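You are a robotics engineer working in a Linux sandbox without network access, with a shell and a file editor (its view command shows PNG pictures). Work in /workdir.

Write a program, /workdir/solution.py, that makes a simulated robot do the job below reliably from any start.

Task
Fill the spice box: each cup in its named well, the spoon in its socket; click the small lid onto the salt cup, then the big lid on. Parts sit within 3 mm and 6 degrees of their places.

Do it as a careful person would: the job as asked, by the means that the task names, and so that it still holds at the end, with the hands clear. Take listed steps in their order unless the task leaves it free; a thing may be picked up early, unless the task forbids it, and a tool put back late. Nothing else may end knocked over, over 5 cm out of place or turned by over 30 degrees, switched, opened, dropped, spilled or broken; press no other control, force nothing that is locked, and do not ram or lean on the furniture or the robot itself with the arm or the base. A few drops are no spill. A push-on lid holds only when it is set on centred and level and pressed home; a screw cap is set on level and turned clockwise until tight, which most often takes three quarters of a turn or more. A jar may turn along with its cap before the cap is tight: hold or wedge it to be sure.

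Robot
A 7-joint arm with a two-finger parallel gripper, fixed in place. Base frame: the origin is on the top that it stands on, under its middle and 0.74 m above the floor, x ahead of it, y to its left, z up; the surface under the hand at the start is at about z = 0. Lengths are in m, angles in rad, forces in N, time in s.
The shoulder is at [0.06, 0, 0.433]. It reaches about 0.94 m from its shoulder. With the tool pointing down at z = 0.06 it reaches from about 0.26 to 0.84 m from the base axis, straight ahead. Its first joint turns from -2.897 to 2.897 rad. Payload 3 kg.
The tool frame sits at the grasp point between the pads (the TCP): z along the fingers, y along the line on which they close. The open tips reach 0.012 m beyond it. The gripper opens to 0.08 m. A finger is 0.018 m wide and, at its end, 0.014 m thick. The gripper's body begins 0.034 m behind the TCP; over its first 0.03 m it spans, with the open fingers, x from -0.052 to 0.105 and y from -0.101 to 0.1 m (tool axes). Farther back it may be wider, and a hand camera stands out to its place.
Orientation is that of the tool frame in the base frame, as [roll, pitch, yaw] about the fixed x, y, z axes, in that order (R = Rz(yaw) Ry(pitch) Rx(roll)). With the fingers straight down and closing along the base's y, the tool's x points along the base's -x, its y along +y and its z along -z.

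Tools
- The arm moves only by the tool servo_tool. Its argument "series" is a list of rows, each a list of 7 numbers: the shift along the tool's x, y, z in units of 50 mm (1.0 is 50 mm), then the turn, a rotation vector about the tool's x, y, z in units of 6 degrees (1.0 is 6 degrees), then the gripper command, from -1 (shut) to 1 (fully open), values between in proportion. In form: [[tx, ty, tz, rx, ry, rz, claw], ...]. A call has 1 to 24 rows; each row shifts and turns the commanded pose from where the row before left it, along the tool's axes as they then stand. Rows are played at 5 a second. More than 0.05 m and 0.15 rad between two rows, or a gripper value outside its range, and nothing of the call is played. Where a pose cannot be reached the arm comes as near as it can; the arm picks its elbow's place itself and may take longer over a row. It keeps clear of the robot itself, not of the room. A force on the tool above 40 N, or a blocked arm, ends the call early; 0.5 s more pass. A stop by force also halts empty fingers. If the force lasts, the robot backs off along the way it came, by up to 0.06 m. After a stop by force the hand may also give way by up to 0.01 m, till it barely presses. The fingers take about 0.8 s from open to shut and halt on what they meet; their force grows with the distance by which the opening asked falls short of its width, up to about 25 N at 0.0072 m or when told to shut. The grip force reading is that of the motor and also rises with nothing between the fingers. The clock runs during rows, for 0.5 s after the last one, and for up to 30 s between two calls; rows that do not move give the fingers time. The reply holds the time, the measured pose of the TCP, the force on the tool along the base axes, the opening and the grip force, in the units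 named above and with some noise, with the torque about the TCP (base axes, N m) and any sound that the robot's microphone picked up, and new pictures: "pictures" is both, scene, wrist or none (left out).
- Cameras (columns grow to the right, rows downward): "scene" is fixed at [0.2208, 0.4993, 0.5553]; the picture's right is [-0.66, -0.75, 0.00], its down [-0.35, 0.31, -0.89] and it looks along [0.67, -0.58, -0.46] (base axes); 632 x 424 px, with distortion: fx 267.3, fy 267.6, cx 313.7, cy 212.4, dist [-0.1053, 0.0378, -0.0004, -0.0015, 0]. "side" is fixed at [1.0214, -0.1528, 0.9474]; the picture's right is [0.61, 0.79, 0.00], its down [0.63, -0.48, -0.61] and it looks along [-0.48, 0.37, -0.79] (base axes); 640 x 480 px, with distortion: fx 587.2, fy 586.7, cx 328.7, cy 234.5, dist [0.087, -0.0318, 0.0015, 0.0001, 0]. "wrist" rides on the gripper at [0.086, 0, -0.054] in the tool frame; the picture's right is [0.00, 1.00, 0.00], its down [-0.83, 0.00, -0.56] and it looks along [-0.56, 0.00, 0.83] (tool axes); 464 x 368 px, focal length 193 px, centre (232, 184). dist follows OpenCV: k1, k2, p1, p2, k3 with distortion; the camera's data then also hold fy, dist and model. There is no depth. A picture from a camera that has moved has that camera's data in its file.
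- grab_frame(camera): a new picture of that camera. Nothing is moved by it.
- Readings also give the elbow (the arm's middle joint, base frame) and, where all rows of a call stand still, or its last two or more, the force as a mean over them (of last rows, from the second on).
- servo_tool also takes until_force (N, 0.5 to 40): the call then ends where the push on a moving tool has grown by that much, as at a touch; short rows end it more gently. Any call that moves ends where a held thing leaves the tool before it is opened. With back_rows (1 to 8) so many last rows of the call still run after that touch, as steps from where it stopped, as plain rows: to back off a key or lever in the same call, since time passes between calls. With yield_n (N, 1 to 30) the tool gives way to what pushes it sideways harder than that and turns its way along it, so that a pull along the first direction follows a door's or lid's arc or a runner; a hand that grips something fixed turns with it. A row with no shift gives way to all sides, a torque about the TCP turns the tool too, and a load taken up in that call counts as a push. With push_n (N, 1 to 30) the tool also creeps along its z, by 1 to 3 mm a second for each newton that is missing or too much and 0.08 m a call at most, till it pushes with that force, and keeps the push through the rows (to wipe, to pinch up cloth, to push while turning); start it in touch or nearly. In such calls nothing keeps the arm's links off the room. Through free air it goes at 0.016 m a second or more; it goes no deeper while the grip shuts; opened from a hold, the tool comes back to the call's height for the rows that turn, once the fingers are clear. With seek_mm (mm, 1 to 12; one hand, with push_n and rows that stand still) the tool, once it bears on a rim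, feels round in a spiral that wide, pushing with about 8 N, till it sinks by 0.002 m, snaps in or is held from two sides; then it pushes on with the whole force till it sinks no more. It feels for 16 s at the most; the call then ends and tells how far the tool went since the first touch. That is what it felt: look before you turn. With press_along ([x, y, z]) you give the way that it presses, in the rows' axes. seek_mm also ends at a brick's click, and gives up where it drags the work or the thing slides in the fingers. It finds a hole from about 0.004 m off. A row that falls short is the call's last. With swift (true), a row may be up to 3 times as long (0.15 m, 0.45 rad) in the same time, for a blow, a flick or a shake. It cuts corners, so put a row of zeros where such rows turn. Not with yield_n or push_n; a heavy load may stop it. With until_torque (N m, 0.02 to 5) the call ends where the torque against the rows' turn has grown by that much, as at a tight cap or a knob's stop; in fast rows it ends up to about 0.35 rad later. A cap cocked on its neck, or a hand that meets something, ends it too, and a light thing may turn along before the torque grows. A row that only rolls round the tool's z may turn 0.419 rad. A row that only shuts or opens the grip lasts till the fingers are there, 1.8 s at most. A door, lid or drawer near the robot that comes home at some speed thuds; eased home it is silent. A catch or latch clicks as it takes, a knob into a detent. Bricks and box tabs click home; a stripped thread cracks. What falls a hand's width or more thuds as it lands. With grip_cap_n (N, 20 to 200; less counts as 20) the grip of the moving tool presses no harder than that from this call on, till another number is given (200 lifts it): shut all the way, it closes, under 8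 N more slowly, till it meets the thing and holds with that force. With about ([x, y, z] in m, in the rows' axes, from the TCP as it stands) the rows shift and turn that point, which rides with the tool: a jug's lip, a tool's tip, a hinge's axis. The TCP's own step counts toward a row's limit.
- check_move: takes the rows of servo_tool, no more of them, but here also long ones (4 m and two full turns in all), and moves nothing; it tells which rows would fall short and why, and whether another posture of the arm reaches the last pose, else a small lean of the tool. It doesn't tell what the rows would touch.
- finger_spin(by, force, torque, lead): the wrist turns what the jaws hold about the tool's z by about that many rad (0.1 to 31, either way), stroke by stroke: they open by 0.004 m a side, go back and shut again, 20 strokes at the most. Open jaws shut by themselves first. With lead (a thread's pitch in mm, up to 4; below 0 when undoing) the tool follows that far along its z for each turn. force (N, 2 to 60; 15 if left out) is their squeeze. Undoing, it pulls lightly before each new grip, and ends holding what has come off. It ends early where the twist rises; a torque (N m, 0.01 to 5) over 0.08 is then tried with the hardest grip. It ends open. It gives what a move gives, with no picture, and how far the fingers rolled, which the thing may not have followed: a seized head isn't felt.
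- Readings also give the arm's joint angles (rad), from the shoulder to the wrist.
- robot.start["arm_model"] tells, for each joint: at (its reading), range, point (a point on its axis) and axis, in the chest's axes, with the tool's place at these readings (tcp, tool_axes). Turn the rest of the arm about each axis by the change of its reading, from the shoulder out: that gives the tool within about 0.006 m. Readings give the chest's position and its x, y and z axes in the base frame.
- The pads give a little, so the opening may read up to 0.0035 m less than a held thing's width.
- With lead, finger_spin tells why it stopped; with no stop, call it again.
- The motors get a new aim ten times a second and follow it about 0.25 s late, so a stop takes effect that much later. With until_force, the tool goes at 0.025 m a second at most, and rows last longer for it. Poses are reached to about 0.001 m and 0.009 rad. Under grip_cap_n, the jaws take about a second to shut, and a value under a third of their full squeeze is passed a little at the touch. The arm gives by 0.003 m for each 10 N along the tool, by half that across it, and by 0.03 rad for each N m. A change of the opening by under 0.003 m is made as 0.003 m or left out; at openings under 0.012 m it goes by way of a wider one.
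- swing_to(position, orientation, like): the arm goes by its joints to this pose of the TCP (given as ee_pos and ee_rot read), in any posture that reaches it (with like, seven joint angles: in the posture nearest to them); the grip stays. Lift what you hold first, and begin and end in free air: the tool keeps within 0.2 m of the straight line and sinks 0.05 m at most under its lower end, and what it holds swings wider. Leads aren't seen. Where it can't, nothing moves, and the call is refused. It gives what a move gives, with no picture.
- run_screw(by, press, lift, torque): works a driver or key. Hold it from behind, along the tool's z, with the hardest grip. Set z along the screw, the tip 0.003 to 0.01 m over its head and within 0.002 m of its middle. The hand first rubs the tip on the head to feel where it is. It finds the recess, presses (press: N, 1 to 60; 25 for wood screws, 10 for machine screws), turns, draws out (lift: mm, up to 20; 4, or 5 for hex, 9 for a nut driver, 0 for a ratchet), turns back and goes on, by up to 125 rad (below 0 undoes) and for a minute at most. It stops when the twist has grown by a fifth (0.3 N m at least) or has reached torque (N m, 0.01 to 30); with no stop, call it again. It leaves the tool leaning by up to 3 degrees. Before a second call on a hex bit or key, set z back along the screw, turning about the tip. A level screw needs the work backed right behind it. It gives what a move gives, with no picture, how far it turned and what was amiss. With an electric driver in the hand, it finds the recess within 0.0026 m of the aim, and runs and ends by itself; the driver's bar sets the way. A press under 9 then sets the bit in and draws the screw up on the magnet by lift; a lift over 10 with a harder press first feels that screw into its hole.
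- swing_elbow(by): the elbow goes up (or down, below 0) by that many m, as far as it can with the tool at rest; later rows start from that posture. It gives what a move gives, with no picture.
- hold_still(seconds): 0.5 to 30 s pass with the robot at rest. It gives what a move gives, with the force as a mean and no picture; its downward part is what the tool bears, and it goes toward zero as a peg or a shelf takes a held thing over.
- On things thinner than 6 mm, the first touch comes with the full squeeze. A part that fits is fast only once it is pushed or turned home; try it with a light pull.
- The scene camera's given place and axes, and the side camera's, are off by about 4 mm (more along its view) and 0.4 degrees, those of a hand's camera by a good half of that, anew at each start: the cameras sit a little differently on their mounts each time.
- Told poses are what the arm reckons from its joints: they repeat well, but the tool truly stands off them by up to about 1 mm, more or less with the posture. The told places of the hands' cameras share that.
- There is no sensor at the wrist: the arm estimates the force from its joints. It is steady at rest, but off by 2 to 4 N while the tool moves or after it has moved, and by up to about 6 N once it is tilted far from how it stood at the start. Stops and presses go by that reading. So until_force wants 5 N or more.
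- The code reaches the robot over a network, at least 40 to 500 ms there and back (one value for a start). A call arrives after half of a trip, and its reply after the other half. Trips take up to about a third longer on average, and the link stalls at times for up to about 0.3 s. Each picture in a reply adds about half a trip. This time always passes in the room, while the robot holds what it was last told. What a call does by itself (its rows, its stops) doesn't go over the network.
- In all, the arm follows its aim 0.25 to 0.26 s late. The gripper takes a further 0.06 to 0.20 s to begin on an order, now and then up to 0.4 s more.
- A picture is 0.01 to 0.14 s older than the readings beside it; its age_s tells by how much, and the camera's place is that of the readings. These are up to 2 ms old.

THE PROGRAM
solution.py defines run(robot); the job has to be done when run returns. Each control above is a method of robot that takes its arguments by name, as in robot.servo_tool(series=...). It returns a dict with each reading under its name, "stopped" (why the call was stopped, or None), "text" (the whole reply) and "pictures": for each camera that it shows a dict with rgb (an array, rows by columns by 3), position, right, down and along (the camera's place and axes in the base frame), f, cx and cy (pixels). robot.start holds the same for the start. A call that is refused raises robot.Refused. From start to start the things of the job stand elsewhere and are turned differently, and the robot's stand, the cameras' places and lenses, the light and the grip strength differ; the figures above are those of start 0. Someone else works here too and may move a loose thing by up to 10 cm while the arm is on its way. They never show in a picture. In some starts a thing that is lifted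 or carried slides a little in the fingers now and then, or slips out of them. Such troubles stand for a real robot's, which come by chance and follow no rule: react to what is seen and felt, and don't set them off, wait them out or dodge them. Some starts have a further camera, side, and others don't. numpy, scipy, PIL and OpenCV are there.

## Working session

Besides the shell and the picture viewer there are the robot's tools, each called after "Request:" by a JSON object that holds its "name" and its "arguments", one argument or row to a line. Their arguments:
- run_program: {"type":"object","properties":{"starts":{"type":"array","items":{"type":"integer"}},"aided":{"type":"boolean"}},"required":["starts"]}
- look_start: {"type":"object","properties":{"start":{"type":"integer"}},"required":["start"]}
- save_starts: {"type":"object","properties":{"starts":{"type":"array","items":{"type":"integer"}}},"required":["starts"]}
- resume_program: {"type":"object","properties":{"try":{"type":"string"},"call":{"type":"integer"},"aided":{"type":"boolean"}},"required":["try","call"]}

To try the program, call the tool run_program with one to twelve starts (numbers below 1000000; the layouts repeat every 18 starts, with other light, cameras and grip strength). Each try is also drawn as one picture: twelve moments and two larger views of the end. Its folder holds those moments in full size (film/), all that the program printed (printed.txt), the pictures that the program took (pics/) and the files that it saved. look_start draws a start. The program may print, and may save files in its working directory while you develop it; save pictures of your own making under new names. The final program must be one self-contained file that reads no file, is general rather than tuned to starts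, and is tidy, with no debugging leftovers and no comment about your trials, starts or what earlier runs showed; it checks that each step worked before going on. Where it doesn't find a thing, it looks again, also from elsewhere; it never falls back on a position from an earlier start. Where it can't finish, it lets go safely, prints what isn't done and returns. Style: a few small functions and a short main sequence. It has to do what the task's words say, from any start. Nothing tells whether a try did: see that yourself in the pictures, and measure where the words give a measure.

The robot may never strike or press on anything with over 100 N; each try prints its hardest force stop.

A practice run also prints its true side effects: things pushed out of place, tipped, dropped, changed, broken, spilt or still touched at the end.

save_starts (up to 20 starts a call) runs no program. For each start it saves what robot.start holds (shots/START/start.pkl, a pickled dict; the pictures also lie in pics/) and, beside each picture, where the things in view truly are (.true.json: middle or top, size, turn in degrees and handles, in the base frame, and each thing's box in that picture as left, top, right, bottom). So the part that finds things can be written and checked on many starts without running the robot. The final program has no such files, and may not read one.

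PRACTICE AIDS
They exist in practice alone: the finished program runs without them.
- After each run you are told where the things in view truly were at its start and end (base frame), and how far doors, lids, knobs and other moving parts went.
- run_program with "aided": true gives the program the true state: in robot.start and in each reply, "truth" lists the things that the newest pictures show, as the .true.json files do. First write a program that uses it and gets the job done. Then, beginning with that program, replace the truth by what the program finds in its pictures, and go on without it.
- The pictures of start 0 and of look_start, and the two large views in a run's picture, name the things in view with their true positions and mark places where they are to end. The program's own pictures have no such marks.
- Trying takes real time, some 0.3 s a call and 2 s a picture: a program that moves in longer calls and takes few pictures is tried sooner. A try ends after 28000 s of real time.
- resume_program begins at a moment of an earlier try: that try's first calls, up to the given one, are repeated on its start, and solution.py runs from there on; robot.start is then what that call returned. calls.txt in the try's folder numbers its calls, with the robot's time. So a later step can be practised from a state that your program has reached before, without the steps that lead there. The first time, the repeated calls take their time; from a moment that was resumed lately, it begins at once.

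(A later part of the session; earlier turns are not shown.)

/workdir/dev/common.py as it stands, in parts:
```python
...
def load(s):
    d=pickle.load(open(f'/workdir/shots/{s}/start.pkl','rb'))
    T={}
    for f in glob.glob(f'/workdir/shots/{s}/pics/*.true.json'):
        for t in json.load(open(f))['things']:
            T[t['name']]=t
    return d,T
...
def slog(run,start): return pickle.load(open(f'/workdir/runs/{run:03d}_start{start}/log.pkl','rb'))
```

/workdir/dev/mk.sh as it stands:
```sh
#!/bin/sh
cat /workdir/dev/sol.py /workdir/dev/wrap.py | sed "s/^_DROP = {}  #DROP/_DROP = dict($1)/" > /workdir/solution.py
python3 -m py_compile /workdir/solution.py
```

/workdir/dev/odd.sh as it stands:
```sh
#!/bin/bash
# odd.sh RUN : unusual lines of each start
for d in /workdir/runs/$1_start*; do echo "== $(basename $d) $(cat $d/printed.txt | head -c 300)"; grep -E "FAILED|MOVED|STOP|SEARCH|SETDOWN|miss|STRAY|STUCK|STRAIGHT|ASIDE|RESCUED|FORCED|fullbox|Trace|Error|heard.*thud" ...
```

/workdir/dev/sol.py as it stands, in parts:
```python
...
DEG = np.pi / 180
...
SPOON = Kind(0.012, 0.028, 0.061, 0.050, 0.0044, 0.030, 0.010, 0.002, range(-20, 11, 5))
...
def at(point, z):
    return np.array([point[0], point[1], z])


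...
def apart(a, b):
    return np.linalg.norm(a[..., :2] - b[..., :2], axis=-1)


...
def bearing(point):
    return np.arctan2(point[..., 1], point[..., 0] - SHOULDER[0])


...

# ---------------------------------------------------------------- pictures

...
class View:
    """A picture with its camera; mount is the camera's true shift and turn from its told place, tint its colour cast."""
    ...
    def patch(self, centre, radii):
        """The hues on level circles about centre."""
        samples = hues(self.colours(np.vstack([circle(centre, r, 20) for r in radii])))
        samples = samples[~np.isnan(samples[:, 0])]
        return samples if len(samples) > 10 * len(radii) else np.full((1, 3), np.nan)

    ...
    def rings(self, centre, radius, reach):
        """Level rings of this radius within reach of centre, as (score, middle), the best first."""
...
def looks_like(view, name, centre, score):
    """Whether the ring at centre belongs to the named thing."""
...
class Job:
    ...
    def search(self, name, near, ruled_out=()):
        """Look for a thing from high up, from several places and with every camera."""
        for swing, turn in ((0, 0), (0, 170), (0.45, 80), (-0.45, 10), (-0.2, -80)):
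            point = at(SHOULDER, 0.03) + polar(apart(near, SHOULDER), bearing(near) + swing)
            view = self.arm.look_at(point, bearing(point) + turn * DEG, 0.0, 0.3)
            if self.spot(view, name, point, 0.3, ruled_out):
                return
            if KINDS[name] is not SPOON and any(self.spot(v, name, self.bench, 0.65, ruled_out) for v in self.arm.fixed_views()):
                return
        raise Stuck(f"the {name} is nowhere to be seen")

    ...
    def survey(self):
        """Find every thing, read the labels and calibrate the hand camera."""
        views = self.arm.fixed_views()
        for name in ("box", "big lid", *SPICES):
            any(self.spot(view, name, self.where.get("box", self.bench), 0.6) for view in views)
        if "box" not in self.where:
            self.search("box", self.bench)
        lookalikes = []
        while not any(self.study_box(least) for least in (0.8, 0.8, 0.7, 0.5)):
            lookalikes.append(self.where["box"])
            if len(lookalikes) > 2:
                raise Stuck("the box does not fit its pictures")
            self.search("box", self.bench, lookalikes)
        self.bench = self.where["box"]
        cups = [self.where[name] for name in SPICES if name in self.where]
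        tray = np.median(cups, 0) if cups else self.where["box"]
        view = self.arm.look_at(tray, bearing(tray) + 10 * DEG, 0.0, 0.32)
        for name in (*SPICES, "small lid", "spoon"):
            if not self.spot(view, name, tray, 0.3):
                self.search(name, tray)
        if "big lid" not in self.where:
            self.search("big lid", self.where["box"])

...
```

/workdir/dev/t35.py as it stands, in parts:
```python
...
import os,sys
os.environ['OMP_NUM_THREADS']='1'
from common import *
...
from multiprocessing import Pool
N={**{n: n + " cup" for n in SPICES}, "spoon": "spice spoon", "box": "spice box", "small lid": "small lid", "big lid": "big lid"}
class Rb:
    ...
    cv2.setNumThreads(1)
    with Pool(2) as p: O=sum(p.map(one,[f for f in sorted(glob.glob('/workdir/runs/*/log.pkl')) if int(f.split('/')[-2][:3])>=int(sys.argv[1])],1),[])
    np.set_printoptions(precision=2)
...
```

```bash
cd /workdir/dev; ./mk.sh ""; cat > t36.py <<'E'
import os,sys
os.environ['OMP_NUM_THREADS']='1'
from common import *
from sol import *
ims=[]
for f in sorted(glob.glob('/workdir/runs/*/log.pkl')):
    run=f.split('/')[-2]
    if int(run[:3])<15: continue
    L=pickle.load(open(f,'rb'))
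    W=[e for e in L if 'wrist' in (e.get('pictures') or {})]
    S=[e for e in W if e['tag']=='survey ']; Q=[e for e in W if e['tag'].startswith('survey /search spoon')]
    if Q:
        o=[]
        for e in S[-1:]+Q:
            v=View(e['pictures']['wrist'],e['mount'],235); c=at(e['truth']['spice spoon']['centre'],SPOON.z)
            cand=[(s,cc) for s,cc in v.rings(c,SPOON.radius,0.02) if apart(cc,c)<0.007]
            far=[(s,cc) for s,cc in v.rings(c,SPOON.radius,0.3) if apart(cc,c)<0.007]
            o.append('d%.2f %s/%s b%.2f'%(np.linalg.norm(c-v.place),cand and '%.2f'%cand[0][0],far and '%.2f %d'%(far[0][0],looks_like(v,'spoon',far[0][1],1)),np.percentile(v.patch(at(c,0.048),(0.001,0.003))[:,1],70)))
        print(run,len(Q),o)
E
python3 t36.py | tr -d "'" | cut -c1-170 | tail -22
```

```text
015_start13 2 [d0.35 []/[] bnan, d0.31 []/[] bnan, d0.42 []/0.45 0 b0.55]
018_start21 2 [d0.34 0.47/0.45 0 b0.79, d0.30 []/[] bnan, d0.40 0.39/0.53 1 b0.59]
018_start31 2 [d0.35 0.41/[] bnan, d0.31 []/[] bnan, d0.42 0.40/0.42 1 b0.71]
025_start36 1 [d0.41 []/0.38 1 b0.58, d0.37 []/0.42 1 b0.72]
026_start9 1 [d0.39 0.37/0.43 1 b0.69, d0.34 0.42/0.42 1 b0.84]
027_start13 2 [d0.35 []/[] bnan, d0.31 []/[] bnan, d0.42 []/0.42 1 b0.63]
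028_start103 2 [d0.36 []/[] bnan, d0.32 []/[] bnan, d0.43 0.44/0.45 0 bnan]
028_start108 1 [d0.40 []/[] b0.62, d0.37 0.41/0.40 1 b0.68]
029_start121 2 [d0.35 []/[] bnan, d0.32 []/[] bnan, d0.42 0.43/0.43 0 bnan]
033_start129 2 [d0.34 0.57/0.60 0 b1.05, d0.30 []/[] bnan, d0.40 0.40/0.42 1 b0.75]
034_start137 1 [d0.39 []/[] b0.54, d0.35 0.36/0.43 1 b0.62]
034_start139 2 [d0.35 []/[] bnan, d0.32 []/[] bnan, d0.42 []/[] bnan]
035_start142 1 [d0.39 0.42/[] b0.79, d0.35 0.47/0.49 1 b0.80]
```

```bash
cd /workdir/dev; python3 - <<'E'
s=open('sol.py').read()
def rep(a,b):
    global s
    assert s.count(a)==1,a
    s=s.replace(a,b)
rep('''bearing(point) + turn * DEG, 0.0, 0.3)
''','''bearing(point) + turn * DEG, 0.0, 0.24 if name == "spoon" else 0.3)
''')
rep('''                self.search(name, tray)
''','''                self.search(name, self.where.get("small lid", tray))
''')
open('sol.py','w').write(s)
E
./mk.sh ""; cp sol.py sol_v8.py
```

```text
(no output)
```

Request:
{"name": "run_program", "arguments": {
  "starts": [147,152,153,154,155,156,157,158,159,160,161,165],
  "aided": true
}}

```text
start 147: the program ran to its end; ended at 471 s after 231 calls; force stops 0; side effects: none; picture: runs/036_start147/film.png
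truly, at the start (base frame, m): spice box middle [0.35, 0.04, 0.027], turned 140.0 degrees; salt cup middle [0.705, -0.188, 0.026], turned 131.0 degrees; turmeric cup middle [0.521, -0.124, 0.026], turned 131.0 degrees; mustard cup middle [0.761, -0.252, 0.026], turned 131.0 degrees; lentils cup middle [0.577, -0.188, 0.026], turned 131.0 degrees; fennel cup middle [0.689, -0.316, 0.026], turned 131.0 degrees; chilli cup middle [0.633, -0.252, 0.026], turned 131.0 degrees; cumin cup middle [0.649, -0.125, 0.026], turned 131.0 degrees; spice spoon middle [0.524, -0.055, 0.032], turned 131.0 degrees; small lid middle [0.594, -0.059, 0.015], turned 131.0 degrees; big lid middle [0.165, 0.271, 0.024], turned 123.0 degrees; blue tray middle [0.632, -0.179, 0.014], turned 131.0 degrees
truly, at the end (base frame, m): spice box middle [0.349, 0.041, 0.027], turned 140.0 degrees; salt cup middle [0.349, 0.041, 0.028], turned 155.0 degrees; turmeric cup middle [0.298, 0.085, 0.028], turned 165.0 degrees; mustard cup middle [0.285, 0.018, 0.028], turned 82.0 degrees; lentils cup middle [0.337, -0.024, 0.028], turned 87.0 degrees; fennel cup middle [0.399, -0.002, 0.028], turned 155.0 degrees; chilli cup middle [0.411, 0.064, 0.028], turned 168.0 degrees; cumin cup middle [0.361, 0.107, 0.028], turned 162.0 degrees; spice spoon middle [0.293, -0.024, 0.034], turned 139.0 degrees; small lid middle [0.349, 0.041, 0.053], turned 146.0 degrees; big lid middle [0.349, 0.041, 0.068], turned -15.0 degrees; blue tray middle [0.632, -0.179, 0.014], turned 131.0 degrees

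start 152: the program ran to its end; ended at 317 s after 176 calls; force stops 0; side effects: none; picture: runs/036_start152/film.png
truly, at the start (base frame, m): spice box middle [0.563, 0.141, 0.027], turned 41.0 degrees; salt cup middle [0.334, -0.179, 0.026], turned 45.0 degrees; turmeric cup middle [0.387, 0.009, 0.026], turned 45.0 degrees; mustard cup middle [0.274, -0.239, 0.026], turned 45.0 degrees; lentils cup middle [0.327, -0.051, 0.026], turned 45.0 degrees; fennel cup middle [0.206, -0.171, 0.026], turned 45.0 degrees; chilli cup middle [0.267, -0.111, 0.026], turned 45.0 degrees; cumin cup middle [0.395, -0.119, 0.026], turned 45.0 degrees; spice spoon middle [0.456, 0.011, 0.032], turned 45.0 degrees; small lid middle [0.456, -0.06, 0.015], turned 45.0 degrees; big lid middle [0.73, 0.324, 0.024], turned 47.0 degrees
truly, at the end (base frame, m): spice box middle [0.562, 0.141, 0.027], turned 42.0 degrees; salt cup middle [0.562, 0.141, 0.028], turned 95.0 degrees; turmeric cup middle [0.613, 0.186, 0.028], turned 60.0 degrees; mustard cup middle [0.549, 0.206, 0.028], turned 115.0 degrees; lentils cup middle [0.498, 0.162, 0.028], turned 75.0 degrees; fennel cup middle [0.512, 0.096, 0.028], turned 87.0 degrees; chilli cup middle [0.575, 0.075, 0.028], turned 115.0 degrees; cumin cup middle [0.625, 0.12, 0.028], turned 75.0 degrees; spice spoon middle [0.505, 0.205, 0.034], turned 41.0 degrees; small lid middle [0.562, 0.141, 0.053], turned 70.0 degrees; big lid middle [0.562, 0.141, 0.068], turned 37.0 degrees; blue tray middle [0.34, -0.106, 0.014], turned 45.0 degrees

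start 153: the program ran to its end; ended at 727 s after 333 calls; force stops 0; side effects: none; picture: runs/036_start153/film.png
truly, at the start (base frame, m): spice box middle [0.541, 0.243, 0.027], turned 51.0 degrees; salt cup middle [0.312, -0.117, 0.026], turned 39.0 degrees; turmeric cup middle [0.385, 0.064, 0.026], turned 39.0 degrees; mustard cup middle [0.245, -0.17, 0.026], turned 39.0 degrees; lentils cup middle [0.318, 0.011, 0.026], turned 39.0 degrees; fennel cup middle [0.185, -0.095, 0.026], turned 39.0 degrees; chilli cup middle [0.252, -0.042, 0.026], turned 39.0 degrees; cumin cup middle [0.378, -0.064, 0.026], turned 39.0 degrees; spice spoon middle [0.454, 0.058, 0.032], turned 39.0 degrees; small lid middle [0.446, -0.013, 0.015], turned 39.0 degrees; big lid middle [0.728, 0.422, 0.024], turned 45.0 degrees
truly, at the end (base frame, m): spice box middle [0.538, 0.242, 0.027], turned 51.0 degrees; salt cup middle [0.538, 0.242, 0.028], turned 86.0 degrees; turmeric cup middle [0.581, 0.294, 0.028], turned 61.0 degrees; mustard cup middle [0.514, 0.305, 0.028], turned 119.0 degrees; lentils cup middle [0.472, 0.254, 0.028], turned 76.0 degrees; fennel cup middle [0.496, 0.19, 0.028], turned 73.0 degrees; chilli cup middle [0.562, 0.18, 0.028], turned 128.0 degrees; cumin cup middle [0.604, 0.232, 0.028], turned 78.0 degrees; spice spoon middle [0.472, 0.297, 0.034], turned 51.0 degrees; small lid middle [0.538, 0.242, 0.053], turned 68.0 degrees; big lid middle [0.538, 0.242, 0.068], turned 40.0 degrees; blue tray middle [0.325, -0.046, 0.014], turned 38.0 degrees

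start 154: the program ran to its end; ended at 410 s after 193 calls; force stops 0; side effects: none; picture: runs/036_start154/film.png
truly, at the start (base frame, m): spice box middle [0.557, 0.141, 0.027], turned 46.0 degrees; salt cup middle [0.334, -0.179, 0.026], turned 45.0 degrees; turmeric cup middle [0.387, 0.009, 0.026], turned 45.0 degrees; mustard cup middle [0.274, -0.239, 0.026], turned 45.0 degrees; lentils cup middle [0.327, -0.051, 0.026], turned 45.0 degrees; fennel cup middle [0.207, -0.171, 0.026], turned 45.0 degrees; chilli cup middle [0.267, -0.111, 0.026], turned 45.0 degrees; cumin cup middle [0.395, -0.119, 0.026], turned 45.0 degrees; spice spoon middle [0.456, 0.011, 0.032], turned 45.0 degrees; small lid middle [0.456, -0.06, 0.015], turned 45.0 degrees; big lid middle [0.795, 0.31, 0.024], turned 26.0 degrees; blue tray middle [0.339, -0.106, 0.014], turned 45.0 degrees
truly, at the end (base frame, m): spice box middle [0.556, 0.14, 0.027], turned 46.0 degrees; salt cup middle [0.557, 0.14, 0.028], turned 95.0 degrees; turmeric cup middle [0.603, 0.189, 0.028], turned 65.0 degrees; mustard cup middle [0.538, 0.205, 0.028], turned 123.0 degrees; lentils cup middle [0.491, 0.157, 0.028], turned 73.0 degrees; fennel cup middle [0.51, 0.091, 0.028], turned 94.0 degrees; chilli cup middle [0.576, 0.076, 0.028], turned 107.0 degrees; cumin cup middle [0.621, 0.125, 0.028], turned 70.0 degrees; spice spoon middle [0.494, 0.199, 0.034], turned 47.0 degrees; small lid middle [0.557, 0.14, 0.053], turned 72.0 degrees; big lid middle [0.556, 0.14, 0.068], turned 31.0 degrees; blue tray middle [0.341, -0.107, 0.014], turned 45.0 degrees

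start 155: the program ran to its end; ended at 374 s after 194 calls; force stops 0; side effects: none; picture: runs/036_start155/film.png
truly, at the start (base frame, m): spice box middle [0.523, 0.313, 0.027], turned 49.0 degrees; salt cup middle [0.334, -0.037, 0.026], turned 45.0 degrees; turmeric cup middle [0.387, 0.151, 0.026], turned 45.0 degrees; mustard cup middle [0.274, -0.098, 0.026], turned 45.0 degrees; lentils cup middle [0.327, 0.091, 0.026], turned 45.0 degrees; fennel cup middle [0.206, -0.03, 0.026], turned 45.0 degrees; chilli cup middle [0.267, 0.03, 0.026], turned 45.0 degrees; cumin cup middle [0.395, 0.023, 0.026], turned 45.0 degrees; spice spoon middle [0.456, 0.152, 0.032], turned 45.0 degrees; small lid middle [0.456, 0.081, 0.015], turned 45.0 degrees; big lid middle [0.734, 0.476, 0.024], turned 46.0 degrees
truly, at the end (base frame, m): spice box middle [0.523, 0.314, 0.027], turned 49.0 degrees; salt cup middle [0.523, 0.314, 0.028], turned 85.0 degrees; turmeric cup middle [0.567, 0.364, 0.028], turned 55.0 degrees; mustard cup middle [0.501, 0.377, 0.028], turned 50.0 degrees; lentils cup middle [0.457, 0.326, 0.028], turned 65.0 degrees; fennel cup middle [0.479, 0.263, 0.028], turned -71.0 degrees; chilli cup middle [0.544, 0.25, 0.028], turned 130.0 degrees; cumin cup middle [0.589, 0.301, 0.028], turned 70.0 degrees; spice spoon middle [0.458, 0.37, 0.034], turned 49.0 degrees; small lid middle [0.523, 0.314, 0.053], turned 70.0 degrees; big lid middle [0.523, 0.314, 0.068], turned -119.0 degrees; blue tray middle [0.339, 0.035, 0.014], turned 45.0 degrees

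start 156: the program ran to its end; ended at 471 s after 217 calls; force stops 0; side effects: none; picture: runs/036_start156/film.png
truly, at the start (base frame, m): spice box middle [0.316, 0.278, 0.027], turned -159.0 degrees; salt cup middle [0.724, 0.356, 0.026], turned 174.0 degrees; turmeric cup middle [0.545, 0.277, 0.026], turned 174.0 degrees; mustard cup middle [0.808, 0.347, 0.026], turned 174.0 degrees; lentils cup middle [0.629, 0.269, 0.026], turned 174.0 degrees; fennel cup middle [0.799, 0.252, 0.026], turned 174.0 degrees; chilli cup middle [0.714, 0.26, 0.026], turned 174.0 degrees; cumin cup middle [0.639, 0.364, 0.026], turned 174.0 degrees; spice spoon middle [0.5, 0.33, 0.032], turned 174.0 degrees; small lid middle [0.555, 0.375, 0.015], turned 174.0 degrees; big lid middle [0.023, 0.31, 0.024], turned 173.0 degrees
truly, at the end (base frame, m): spice box middle [0.315, 0.28, 0.027], turned -159.0 degrees; salt cup middle [0.315, 0.279, 0.028], turned -166.0 degrees; turmeric cup middle [0.253, 0.256, 0.028], turned -160.0 degrees; mustard cup middle [0.306, 0.213, 0.028], turned 54.0 degrees; lentils cup middle [0.367, 0.237, 0.028], turned -176.0 degrees; fennel cup middle [0.377, 0.304, 0.028], turned -161.0 degrees; chilli cup middle [0.325, 0.346, 0.028], turned -155.0 degrees; cumin cup middle [0.263, 0.321, 0.028], turned -159.0 degrees; spice spoon middle [0.347, 0.199, 0.034], turned -159.0 degrees; small lid middle [0.315, 0.279, 0.053], turned -175.0 degrees; big lid middle [0.315, 0.28, 0.068], turned -6.0 degrees; blue tray middle [0.664, 0.313, 0.014], turned 174.0 degrees

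start 157: the program ran to its end; ended at 594 s after 276 calls; force stops 0; side effects: none; picture: runs/036_start157/film.png
truly, at the start (base frame, m): spice box middle [0.334, 0.306, 0.027], turned -176.0 degrees; salt cup middle [0.72, 0.372, 0.026], turned -175.0 degrees; turmeric cup middle [0.559, 0.262, 0.026], turned -175.0 degrees; mustard cup middle [0.804, 0.38, 0.026], turned -175.0 degrees; lentils cup middle [0.644, 0.269, 0.026], turned -175.0 degrees; fennel cup middle [0.813, 0.285, 0.026], turned -175.0 degrees; chilli cup middle [0.728, 0.277, 0.026], turned -175.0 degrees; cumin cup middle [0.635, 0.365, 0.026], turned -175.0 degrees; spice spoon middle [0.505, 0.305, 0.032], turned -175.0 degrees; small lid middle [0.55, 0.359, 0.015], turned -175.0 degrees; big lid middle [0.06, 0.293, 0.024], turned 173.0 degrees; blue tray middle [0.669, 0.32, 0.014], turned -175.0 degrees
truly, at the end (base frame, m): spice box middle [0.332, 0.305, 0.027], turned -176.0 degrees; salt cup middle [0.332, 0.305, 0.028], turned -88.0 degrees; turmeric cup middle [0.264, 0.301, 0.028], turned -145.0 degrees; mustard cup middle [0.302, 0.245, 0.028], turned 46.0 degrees; lentils cup middle [0.369, 0.249, 0.028], turned -160.0 degrees; fennel cup middle [0.398, 0.31, 0.028], turned -174.0 degrees; chilli cup middle [0.362, 0.366, 0.028], turned -144.0 degrees; cumin cup middle [0.295, 0.36, 0.028], turned -142.0 degrees; spice spoon middle [0.338, 0.219, 0.034], turned -176.0 degrees; small lid middle [0.332, 0.305, 0.053], turned -165.0 degrees; big lid middle [0.332, 0.305, 0.068], turned 133.0 degrees; blue tray middle [0.67, 0.32, 0.014], turned -175.0 degrees

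start 158: the program ran to its end; ended at 388 s after 182 calls; force stops 0; side effects: none; picture: runs/036_start158/film.png
truly, at the start (base frame, m): spice box middle [0.558, -0.258, 0.027], turned -3.0 degrees; salt cup middle [0.183, -0.306, 0.026], turned -3.0 degrees; turmeric cup middle [0.358, -0.22, 0.026], turned -3.0 degrees; mustard cup middle [0.098, -0.301, 0.026], turned -3.0 degrees; lentils cup middle [0.273, -0.215, 0.026], turned -3.0 degrees; fennel cup middle [0.103, -0.206, 0.026], turned -3.0 degrees; chilli cup middle [0.188, -0.21, 0.026], turned -3.0 degrees; cumin cup middle [0.267, -0.311, 0.026], turned -3.0 degrees; spice spoon middle [0.405, -0.271, 0.032], turned -3.0 degrees; small lid middle [0.352, -0.318, 0.015], turned -3.0 degrees; big lid middle [0.852, -0.262, 0.024], turned 6.0 degrees
truly, at the end (base frame, m): spice box middle [0.557, -0.257, 0.027], turned -3.0 degrees; salt cup middle [0.557, -0.257, 0.028], turned 37.0 degrees; turmeric cup middle [0.625, -0.261, 0.028], turned 7.0 degrees; mustard cup middle [0.593, -0.201, 0.028], turned 57.0 degrees; lentils cup middle [0.527, -0.198, 0.028], turned 17.0 degrees; fennel cup middle [0.49, -0.253, 0.028], turned 46.0 degrees; chilli cup middle [0.52, -0.314, 0.028], turned 57.0 degrees; cumin cup middle [0.588, -0.317, 0.028], turned 41.0 degrees; spice spoon middle [0.562, -0.171, 0.034], turned -6.0 degrees; small lid middle [0.557, -0.257, 0.053], turned 17.0 degrees; big lid middle [0.557, -0.257, 0.068], turned -163.0 degrees; blue tray middle [0.24, -0.261, 0.014], turned -3.0 degrees

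start 159: the program ran to its end; ended at 326 s after 180 calls; force stops 0; side effects: none; picture: runs/036_start159/film.png
truly, at the start (base frame, m): spice box middle [0.26, 0.492, 0.027], turned 91.0 degrees; salt cup middle [0.363, 0.11, 0.026], turned 90.0 degrees; turmeric cup middle [0.267, 0.28, 0.026], turned 90.0 degrees; mustard cup middle [0.363, 0.025, 0.026], turned 90.0 degrees; lentils cup middle [0.267, 0.195, 0.026], turned 90.0 degrees; fennel cup middle [0.267, 0.025, 0.026], turned 90.0 degrees; chilli cup middle [0.267, 0.11, 0.026], turned 90.0 degrees; cumin cup middle [0.363, 0.195, 0.026], turned 90.0 degrees; spice spoon middle [0.315, 0.33, 0.032], turned 90.0 degrees; small lid middle [0.365, 0.28, 0.015], turned 90.0 degrees; big lid middle [0.289, 0.76, 0.024], turned 106.0 degrees; blue tray middle [0.315, 0.165, 0.014], turned 90.0 degrees
truly, at the end (base frame, m): spice box middle [0.26, 0.492, 0.027], turned 91.0 degrees; salt cup middle [0.259, 0.493, 0.028], turned 132.0 degrees; turmeric cup middle [0.258, 0.558, 0.028], turned 101.0 degrees; mustard cup middle [0.2, 0.524, 0.028], turned 160.0 degrees; lentils cup middle [0.202, 0.457, 0.028], turned 51.0 degrees; fennel cup middle [0.261, 0.425, 0.028], turned 169.0 degrees; chilli cup middle [0.319, 0.46, 0.028], turned 170.0 degrees; cumin cup middle [0.317, 0.527, 0.028], turned 120.0 degrees; spice spoon middle [0.173, 0.49, 0.034], turned 92.0 degrees; small lid middle [0.259, 0.493, 0.053], turned 114.0 degrees; big lid middle [0.26, 0.492, 0.068], turned 100.0 degrees; blue tray middle [0.315, 0.165, 0.014], turned 90.0 degrees

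start 160: the program ran to its end; ended at 352 s after 196 calls; force stops 0; side effects: none; picture: runs/036_start160/film.png
truly, at the start (base frame, m): spice box middle [0.544, 0.225, 0.027], turned 38.0 degrees; salt cup middle [0.324, -0.12, 0.026], turned 47.0 degrees; turmeric cup middle [0.371, 0.07, 0.026], turned 47.0 degrees; mustard cup middle [0.266, -0.182, 0.026], turned 47.0 degrees; lentils cup middle [0.312, 0.008, 0.026], turned 47.0 degrees; fennel cup middle [0.196, -0.116, 0.026], turned 47.0 degrees; chilli cup middle [0.254, -0.054, 0.026], turned 47.0 degrees; cumin cup middle [0.382, -0.058, 0.026], turned 47.0 degrees; spice spoon middle [0.44, 0.073, 0.032], turned 47.0 degrees; small lid middle [0.442, 0.003, 0.015], turned 47.0 degrees; big lid middle [0.753, 0.406, 0.024], turned 43.0 degrees
truly, at the end (base frame, m): spice box middle [0.544, 0.224, 0.027], turned 38.0 degrees; salt cup middle [0.544, 0.224, 0.028], turned 97.0 degrees; turmeric cup middle [0.597, 0.265, 0.028], turned 61.0 degrees; mustard cup middle [0.534, 0.291, 0.028], turned 44.0 degrees; lentils cup middle [0.482, 0.249, 0.028], turned 77.0 degrees; fennel cup middle [0.491, 0.182, 0.028], turned 91.0 degrees; chilli cup middle [0.553, 0.157, 0.028], turned 117.0 degrees; cumin cup middle [0.606, 0.199, 0.028], turned 76.0 degrees; spice spoon middle [0.491, 0.292, 0.034], turned 38.0 degrees; small lid middle [0.544, 0.224, 0.053], turned 71.0 degrees; big lid middle [0.544, 0.224, 0.068], turned 38.0 degrees; blue tray middle [0.328, -0.048, 0.014], turned 46.0 degrees

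start 161: the program ran to its end; ended at 356 s after 180 calls; force stops 0; side effects: none; picture: runs/036_start161/film.png
truly, at the start (base frame, m): spice box middle [0.257, -0.519, 0.027], turned -40.0 degrees; salt cup middle [-0.073, -0.299, 0.026], turned -45.0 degrees; turmeric cup middle [0.115, -0.351, 0.026], turned -45.0 degrees; mustard cup middle [-0.133, -0.239, 0.026], turned -45.0 degrees; lentils cup middle [0.055, -0.291, 0.026], turned -45.0 degrees; fennel cup middle [-0.065, -0.171, 0.026], turned -45.0 degrees; chilli cup middle [-0.005, -0.231, 0.026], turned -45.0 degrees; cumin cup middle [-0.013, -0.359, 0.026], turned -45.0 degrees; spice spoon middle [0.117, -0.421, 0.032], turned -45.0 degrees; small lid middle [0.046, -0.421, 0.015], turned -45.0 degrees; big lid middle [0.424, -0.734, 0.024], turned -32.0 degrees; blue tray middle [0.0, -0.304, 0.014], turned -45.0 degrees
truly, at the end (base frame, m): spice box middle [0.257, -0.518, 0.027], turned -40.0 degrees; salt cup middle [0.257, -0.518, 0.028], turned -1.0 degrees; turmeric cup middle [0.308, -0.561, 0.028], turned -21.0 degrees; mustard cup middle [0.32, -0.495, 0.028], turned 20.0 degrees; lentils cup middle [0.269, -0.451, 0.028], turned -17.0 degrees; fennel cup middle [0.205, -0.475, 0.028], turned 7.0 degrees; chilli cup middle [0.193, -0.541, 0.028], turned -95.0 degrees; cumin cup middle [0.245, -0.584, 0.028], turned -15.0 degrees; spice spoon middle [0.313, -0.452, 0.034], turned -38.0 degrees; small lid middle [0.257, -0.518, 0.053], turned -20.0 degrees; big lid middle [0.257, -0.518, 0.068], turned 177.0 degrees; blue tray middle [0.0, -0.304, 0.014], turned -45.0 degrees

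start 165: the program ran to its end; ended at 365 s after 176 calls; force stops 0; side effects: none; picture: runs/036_start165/film.png
truly, at the start (base frame, m): spice box middle [0.35, 0.04, 0.027], turned 140.0 degrees; salt cup middle [0.705, -0.188, 0.026], turned 131.0 degrees; turmeric cup middle [0.521, -0.124, 0.026], turned 131.0 degrees; mustard cup middle [0.761, -0.252, 0.026], turned 131.0 degrees; lentils cup middle [0.577, -0.188, 0.026], turned 131.0 degrees; fennel cup middle [0.689, -0.316, 0.026], turned 131.0 degrees; chilli cup middle [0.633, -0.252, 0.026], turned 131.0 degrees; cumin cup middle [0.649, -0.125, 0.026], turned 131.0 degrees; spice spoon middle [0.524, -0.055, 0.032], turned 131.0 degrees; small lid middle [0.594, -0.059, 0.015], turned 131.0 degrees; big lid middle [0.165, 0.271, 0.024], turned 123.0 degrees; blue tray middle [0.632, -0.179, 0.014], turned 131.0 degrees
truly, at the end (base frame, m): spice box middle [0.349, 0.041, 0.027], turned 142.0 degrees; salt cup middle [0.348, 0.04, 0.028], turned 158.0 degrees; turmeric cup middle [0.296, 0.083, 0.028], turned 168.0 degrees; mustard cup middle [0.286, 0.016, 0.028], turned 83.0 degrees; lentils cup middle [0.339, -0.026, 0.028], turned 88.0 degrees; fennel cup middle [0.402, -0.001, 0.028], turned 158.0 degrees; chilli cup middle [0.411, 0.066, 0.028], turned 168.0 degrees; cumin cup middle [0.358, 0.106, 0.028], turned 163.0 degrees; spice spoon middle [0.295, -0.027, 0.034], turned 139.0 degrees; small lid middle [0.348, 0.04, 0.053], turned 149.0 degrees; big lid middle [0.349, 0.041, 0.068], turned -15.0 degrees; blue tray middle [0.632, -0.179, 0.014], turned 131.0 degrees
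```

```bash
cd /workdir/dev; cat > ev.sh <<'E'
#!/bin/bash
for r in "$@"; do ./odd.sh $r 120 | grep -E "==|FAILED|STUCK|SEARCH|STRAY|Trace|thud" | grep -v "SEARCH fennel" | awk '/^==/{printf "\n%s:",$2; next}{printf " [%s %s%s]",$2,$3,($2=="STRAY"? " "$(NF-2)"/"$NF:"")}'; done; echo
E
chmod +x ev.sh; ./ev.sh 035 036 | grep -v "035_start147"
cat > t37.py <<'E'
from common import *
import sys
from collections import defaultdict
R=defaultdict(list)
for f in sorted(glob.glob('/workdir/runs/*/log.pkl')):
    run=f.split('/')[-2]
    if int(run[:3])<int(sys.argv[1]): continue
    W=[e for e in pickle.load(open(f,'rb')) if 'truth' in e]
    if not W or len(W[-1].get('placed',[]))<9: continue
    T=W[-1]['truth']; b=T['spice box']
    key=[k for k in b if 'turn' in k][0]
    R['spoon yaw'].append(((T['spice spoon'][key]-b[key]+90)%180-90,run)); R['spoon tilt'].append((T['spice spoon'].get('tilt',0),run))
    R['cup tilt'].append((max(t.get('tilt',0) for n,t in T.items() if n.endswith('cup')),run)); R['lid tilt'].append((max(T[n].get('tilt',0) for n in ('small lid','big lid')),run))
for k,r in R.items(): r=sorted(r); print(k,len(r),r[:3],r[-3:])
E
python3 t37.py 24
```

```text
035_start140: [STRAY turmeric 2/0] [STRAY small 1/0] [STRAY small 0/0]
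035_start141:
035_start142: [SEARCH spoon]
035_start143:
035_start144: [pick FAILED]
035_start145: [STRAY lentils 0/0] [STRAY chilli 0/0]
035_start146:
035_start148:
035_start149: [pick FAILED] [STRAY fennel 0/0] [STRAY fennel 0/0]
035_start150: [seat FAILED]
035_start151: [pick FAILED] [seat FAILED] [seat FAILED]
036_start147: [pick FAILED] [seat FAILED]
036_start152:
036_start153: [STRAY turmeric 0/0] [STRAY lentils 1/0] [seat FAILED] [seat FAILED] [seat FAILED]
036_start154: [STRAY chilli 1/0]
036_start155:
036_start156: [seat FAILED]
036_start157: [SEARCH spoon] [seat FAILED] [STRAY salt 27/25] [STRAY salt 2/0] [in_place FAILED] [STRAY big 0/0]
036_start158:
036_start159: [pick FAILED]
036_start160: [pick FAILED]
036_start161: [pick FAILED]
036_start165: [pick FAILED]Traceback (most recent call last):
  File "/workdir/dev/t37.py", line 11, in <module>
    key=[k for k in b if 'turn' in k][0]
        ~~~~~~~~~~~~~~~~~~~~~~~~~~~~~^^^
IndexError: list index out of range
```

```bash
cd /workdir/dev; python3 -c "
from common import *
d,T=load(0); print(T['spice box'])"; grep -A16 -m1 "PART small" ../runs/035_start140/dbg.txt | cut -c1-140; echo; grep -B12 -A9 "in_place FAILED" ../runs/036_start157/dbg.txt | cut -c1-140
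```

```text
{'name': 'spice box', 'centre': [0.553, 0.28, 0.027], 'size': [0.208, 0.208, 0.054], 'yaw': 46.0, 'tilt': 0, 'foot_top_z': [0.0, 0.054], 'box': [241, 297, 336, 391]}
 338.7 PART small lid [ 0.3515 -0.3187  0.014 ] err [-0.5 -0.7] sup 0.92
 347.2   pick ok [ 0.3515 -0.3187  0.028 ] h+20 t+0 r0.432 off [ -0.6   0.  -14.8] q [-0.6  0.5 -0.1  2.5  0.4  0.1 -0.7]
 349.9   STOP stopped in row 11: the held thing left the tool; the commanded pose is now the measured on [0.5594, -0.2563, 0.1155]
 349.9   resync [ 0.5594 -0.2563  0.1155] h+19 t-0 r0.561 [-0.3  0.6 -0.2  2.1  0.2  0.4 -0.5]
 354.9   box ok [ 0.558  -0.2581] 57.34 err [ 0.  -0.1] sup 0.89
 354.9   fullbox
 374.0   stray 0.41 small lid [ 0.5347 -0.2703  0.06  ] err [-0. -0. -0.] lean 0 true 0
 402.8   stray 0.40 small lid [ 0.5346 -0.2703  0.0593] err [-0. -0. -1.] lean 1 true 0
 402.8   STRAY small lid [ 0.5347 -0.2704  0.0598] err [-0. -0. -0.] lean 1 true 0
 402.8   ASIDE [ 0.5347 -0.2704  0.0748] h+20 t+0 r0.546 -> [ 0.3515 -0.3187  0.033 ] h+18 t+0 r0.432
 419.3   pick ok [ 0.5347 -0.2704  0.0748] h+20 t+0 r0.546 off [ -0.3   0.  -14.7] q [-0.2  0.6 -0.2  2.2  0.4  0.4 -0.6]
 427.3   SETDOWN [ 0.3515 -0.3187  0.033 ] h+18 t+0 r0.432
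 427.3   RESCUED small lid False
 446.2   stray 0.44 small lid [ 0.3514 -0.3215  0.014 ] err [ 0. -1.  0.] lean 1 true 0
 474.7   stray 0.45 small lid [ 0.3511 -0.3214  0.0141] err [ 0. -0.  0.] lean 0 true 0
 474.7   STRAY small lid [ 0.3508 -0.3214  0.0148] err [-0. -0.  1.] lean 0 true 0
 474.7   RESCUED small lid False

 406.3   pick ok [0.8036 0.3803 0.0481] h+177 t-30 r0.835 off [ 1.9  0.  -1.5] q [ 0.3  1.3  0.3  1.  -0.7  0.3 -2.7]
 412.4   box ok [0.3313 0.3054] 63.70 err [-0.7  0.4] sup 0.76
 416.3     poke ok [0.7 0.2 0.2]
 418.2   seat ok [0.3029 0.2456 0.0501] h+18 t-30 r0.345
 421.2   box ok [0.3315 0.3055] 63.84 err [-0.5  0.5] sup 0.84
 421.2   in_place ok sup 0.96 [0.303, 0.245, 0.028] 0
 426.7 PART spoon [0.5039 0.3054 0.028 ] err [-1.1  0.4] yaw -180
 435.4   pick ok [0.5039 0.3054 0.05  ] h-34 t+0 r0.539 off [ -1.4   0.  -22.2] q [ 1.   0.7 -0.3  2.2  0.5  0.4  0.2]
 438.8   box ok [0.3313 0.3049] 63.73 err [-0.7 -0.1] sup 0.77
 441.8     poke ok [-0.2 -0.2  0.2]
 443.7   seat ok [0.3373 0.22   0.067 ] h-35 t+0 r0.354
 445.9   box ok [0.3315 0.3049] 63.89 err [-0.5 -0.1] sup 0.88
 445.9   in_place FAILED sup 0.88 [0.338, 0.22, 0.034] 0
 450.5   box ok [0.3314 0.3052] 64.04 err [-0.6  0.2] sup 0.98
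 450.5   in_place ok sup 0.98 [0.338, 0.22, 0.034] 0
 454.4 PART small lid [0.5503 0.3606 0.014 ] err [-0.7  0.6] sup 0.98
 462.3   pick ok [0.5503 0.3606 0.028 ] h+18 t+0 r0.609 off [ -1.5   0.  -14.2] q [ 0.9  0.8 -0.2  1.9  0.4  0.5 -0.6]
 465.9   box ok [0.3315 0.3052] 63.93 err [-0.5  0.2] sup 0.77
 469.1   heard snap
 470.5     poke ok [ 1.   0.1 -0.7]
 472.4   seat ok [0.3314 0.3052 0.066 ] h+16 t+0 r0.408
 474.7   box ok [0.3317 0.3055] 63.83 err [-0.3  0.5] sup 0.91
```

```bash
cd /workdir/dev; sed -i "s/key=\[k for k in b if 'turn' in k\]\[0\]/key='yaw'/" t37.py; python3 t37.py 24; for d in ../runs/0[1-9]*/; do grep -q FORCED $d/dbg.txt 2>/dev/null || grep -h "MOVED" $d/dbg.txt 2>/dev/null | awk '{print $3,$4}' | uniq; done | sort | uniq -c;  for d in ../runs/0[2-9]*/; do grep -q FORCED $d/dbg.txt 2>/dev/null || grep -h -B12 "seat FAILED" $d/dbg.txt 2>/dev/null | grep PART | awk '{print $3}' ; done | sort | uniq -c; grep -h "seat FAILED" -B22 ../runs/036_start153/dbg.txt | grep -vE "poke miss|STOP|resync" | cut -c1-120 | tail -22
```

```text
spoon yaw 80 [(-3.0, '036_start158'), (-3.0, '036_start165'), (-2.0, '027_start17')] [(2.0, '034_start130'), (2.0, '036_start161'), (13.0, '027_start10')]
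spoon tilt 80 [(0, '025_start12'), (0, '025_start15'), (0, '025_start36')] [(0, '036_start161'), (0, '036_start165'), (4, '034_start130')]
cup tilt 80 [(0, '025_start12'), (0, '025_start15'), (0, '025_start36')] [(0, '036_start160'), (0, '036_start161'), (0, '036_start165')]
lid tilt 80 [(0, '025_start12'), (0, '025_start15'), (0, '025_start36')] [(0, '036_start161'), (0, '036_start165'), (20, '027_start17')]
     21 big lid
      5 chilli cup
      8 cumin cup
      6 fennel cup
      8 lentils cup
      8 mustard cup
      8 salt cup
      2 small lid
      2 spice box
      1 spice spoon
      8 turmeric cup
      2 chilli
      2 cumin
      3 fennel
      3 lentils
      1 mustard
      7 salt
      3 turmeric
 280.9   in_place ok sup 0.99 [0.475, 0.255, 0.028] 0
 287.3 PART cumin [ 0.3784 -0.0645  0.0474] err [ 0.4 -0.5] sup 1.00
 296.1   pick ok [ 0.3784 -0.0645  0.0449] h-43 t+0 r0.325 off [-0.8  0.   2. ] q [-0.2  0.4  0.1  2.8  0.4 -0.1  0.5]
 301.1   box ok [0.5418 0.2429] 50.85 err [ 0.8 -0.1] sup 0.81
 313.4     poke ok [ 1.6 -0.4  0.3]
 316.0   seat ok [0.6073 0.2326 0.047 ] h-42 t+0 r0.595
 318.9   box ok [0.5421 0.2426] 50.95 err [ 1.1 -0.4] sup 0.85
 318.9   in_place ok sup 1.00 [0.607, 0.233, 0.028] 0
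 326.1 PART salt [ 0.3121 -0.1174  0.0474] err [ 0.1 -0.4] sup 1.00
 334.9   pick ok [ 0.3121 -0.1174  0.0449] h+16 t+0 r0.278 off [-1.1  0.   1.8] q [-0.5  0.4  0.1  3.   0.2 -0.2 -0.5]
 340.7   box ok [0.5416 0.2432] 51.02 err [0.6 0.2] sup 0.86
 362.3   seat FAILED [0.5421 0.2426 0.047 ] h+14 t+0 r0.540
 371.8   SETDOWN [ 0.3121 -0.1174  0.0449] h+16 t+0 r0.278
 375.7 PART salt [ 0.312  -0.1173  0.0473] err [ 0.  -0.3] sup 1.00
 384.5   pick ok [ 0.312  -0.1173  0.0448] h+16 t+0 r0.278 off [-1.6  0.   2.1] q [-0.5  0.4  0.1  3.   0.2 -0.2 -0.5]
 390.2   box ok [0.5411 0.2426] 51.04 err [ 0.1 -0.4] sup 0.85
 415.0   seat FAILED [0.5416 0.2432 0.047 ] h+14 t+0 r0.540
 425.3   SETDOWN [ 0.312  -0.1173  0.0448] h+16 t+0 r0.278
 429.2 PART salt [ 0.3116 -0.1174  0.0473] err [ 0.6 -0.4] sup 1.00
 438.1   pick ok [ 0.3116 -0.1174  0.0448] h+16 t+0 r0.278 off [-1.9  0.   2.6] q [-0.5  0.4  0.1  3.   0.2 -0.2 -0.5]
 443.8   box ok [0.5395 0.2422] 50.96 err [0.5 0.2] sup 0.88
 462.3   seat FAILED [0.5411 0.2426 0.047 ] h+14 t+0 r0.539
```

```bash
cd /workdir/dev; awk '$1>326 && $1<510' ../runs/036_start153/dbg.txt | grep -vE "resync|STOP" | cut -c1-100 | awk '/poke/{printf "%s %s%s%s%s; ",$3,$4,$5,$6,$7; next}{print ""; printf "%s",$0}' | cut -c1-330; echo; python3 - <<'E'
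from common import *
from sol import *
for e in slog(36,153):
    if 'truth' in e and e['tag'].startswith('seat salt'):
        t=e['truth']['salt cup']; print(round(e['t']),'cup-tcp',((np.array(t['centre'])-e['ee_pos'])*1000).round(1),t['tilt'],'gap',e['finger_gap'],e['grip_force'])
E
grep -E "FORCED|spoon" ../runs/027_start10/dbg.txt | cut -c1-130 | head
```

```text
 326.1 PART salt [ 0.3121 -0.1174  0.0474] err [ 0.1 -0.4] sup 1.00
 334.9   pick ok [ 0.3121 -0.1174  0.0449] h+16 t+0 r0.278 off [-1.1  0.   1.8] q [-0.5  0.4  0.1  3
 340.7   box ok [0.5416 0.2432] 51.02 err [0.6 0.2] sup 0.86miss [1.1-0.16.1]; miss [1.4-0.215.9]; miss [1.20.46.7]; miss [1.40.617.9]; miss [1.4-0.416.4]; miss [1.60.317.; 
 362.3   seat FAILED [0.5421 0.2426 0.047 ] h+14 t+0 r0.540
 371.8   SETDOWN [ 0.3121 -0.1174  0.0449] h+16 t+0 r0.278
 375.7 PART salt [ 0.312  -0.1173  0.0473] err [ 0.  -0.3] sup 1.00
 384.5   pick ok [ 0.312  -0.1173  0.0448] h+16 t+0 r0.278 off [-1.6  0.   2.1] q [-0.5  0.4  0.1  3
 390.2   box ok [0.5411 0.2426] 51.04 err [ 0.1 -0.4] sup 0.85miss [1.0.28.7]; miss [0.80.811.; miss [1.70.8.9]; miss [1.-0.211.8]; miss [1.2-0.411.2]; miss [1.10.59.4]; 
 415.0   seat FAILED [0.5416 0.2432 0.047 ] h+14 t+0 r0.540
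 425.3   SETDOWN [ 0.312  -0.1173  0.0448] h+16 t+0 r0.278
 429.2 PART salt [ 0.3116 -0.1174  0.0473] err [ 0.6 -0.4] sup 1.00
 438.1   pick ok [ 0.3116 -0.1174  0.0448] h+16 t+0 r0.278 off [-1.9  0.   2.6] q [-0.5  0.4  0.1  3
 443.8   box ok [0.5395 0.2422] 50.96 err [0.5 0.2] sup 0.88miss [1.50.320.9]; miss [0.10.522.7]; miss [2.5-0.122.; miss [0.71.521.4]; miss [-0.1-1.122.2]; miss [1.40.421.5]; 
 462.3   seat FAILED [0.5411 0.2426 0.047 ] h+14 t+0 r0.539
 471.8   SETDOWN [ 0.3116 -0.1174  0.0448] h+16 t+0 r0.278
 475.7 PART salt [ 0.3094 -0.1183  0.0472] err [ 0.4 -1.3] sup 1.00
 484.6   pick ok [ 0.3094 -0.1183  0.0447] h+16 t+0 r0.276 off [-0.2  0.   2. ] q [-0.5  0.4  0.1  3
 490.4   box ok [0.5384 0.2426] 50.97 err [ 0.4 -0.4] sup 0.88ok [-0.10.1-0.5]; 
 497.5   seat ok [0.5395 0.2422 0.047 ] h+14 t+0 r0.537
 500.5   box ok [0.5386 0.2426] 50.88 err [ 0.6 -0.4] sup 0.97
 500.5   in_place ok sup 0.89 [0.538, 0.243, 0.028] 0
 506.4 PART chilli [ 0.2523 -0.0424  0.0474] err [ 0.3 -0.4] sup 0.99

341 cup-tcp [ -1.5  -0.6 -26.2] 1 gap 0.0515 38.0
390 cup-tcp [ -1.7  -1.5 -19.2] 0 gap 0.0517 39.9
444 cup-tcp [ -1.6  -1.3 -30.9] 3 gap 0.0513 38.1
490 cup-tcp [  0.    0.2 -19. ] 0 gap 0.0517 40.3
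  50.1 SURVEY {'turmeric': 46, 'mustard': 106, 'lentils': 166, 'fennel': 226, 'chilli': 286, 'cumin': 346, 'spoon': 136}
 302.5 PART spoon [0.4572 0.0111 0.028 ] err [1.2 0.1] yaw 47
 384.6   FORCED drop at row 10 of 13
```

```bash
cd /workdir/dev; grep -h -B3 -A4 "MOVED spice box" ../runs/0*/dbg.txt | cut -c1-130 | head -18; awk 'length>120' sol.py | wc -l; awk 'length>130' sol.py | wc -l; python3 -m pyflakes sol.py 2>&1 | head -3; python3 -m black --version 2>&1 | head -1; python3 - <<'E'
import ast,re
src=open('sol.py').read(); t=ast.parse(src)
names=[n.name for n in ast.walk(t) if isinstance(n,(ast.FunctionDef,ast.ClassDef))]+[x.id for n in t.body if isinstance(n,ast.Assign) for tg in n.targets for x in ast.walk(tg) if isinstance(x,ast.Name)]
print([n for n in names if len(re.findall(r'\b'+n+r'\b',src))<2])
print(sorted(((n.end_lineno-n.lineno+1,n.name) for n in ast.walk(t) if isinstance(n,ast.FunctionDef)),reverse=True)[:10])
E
```

```text
  62.9   resync [0.3523 0.0395 0.1161] h+47 t-0 r0.295
  66.6     probe 7 touch [0.1 0.6 4.3] F [-0.9, 1.3, 0.5]
  66.6   seat FAILED
  68.1   MOVED spice box [0.35, 0.04, 0.027] [0.353, 0.036, 0.027]
  73.0   box [0.3525 0.0356] 19.68 err [-0.5 -0.4]
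  73.0   in_place ok [0.384, 0.03, 0.04] 0
  79.1 PART cumin [ 0.6476 -0.124   0.0474] err [-1.4  1. ] 
  81.5   MOVED cumin cup [0.649, -0.125, 0.026] [0.66, -0.148, 0.026]
--
   9.8   MOVED spice box [0.257, -0.519, 0.027] [0.313, -0.497, 0.027]
  10.5   MOVED spice box [0.313, -0.497, 0.027] [0.325, -0.492, 0.027]
  26.4   STUCK the box does not fit its pictures
27
7
python3.13: No module named pyflakes
python3.13: No module named black
['run']
[(34, 'locate_stray'), (27, 'stray_scores'), (23, 'move'), (23, 'fit'), (22, 'survey'), (21, 'rescue'), (21, 'deliver'), (20, 'seat'), (19, 'trace'), (19, 'pick')]
```

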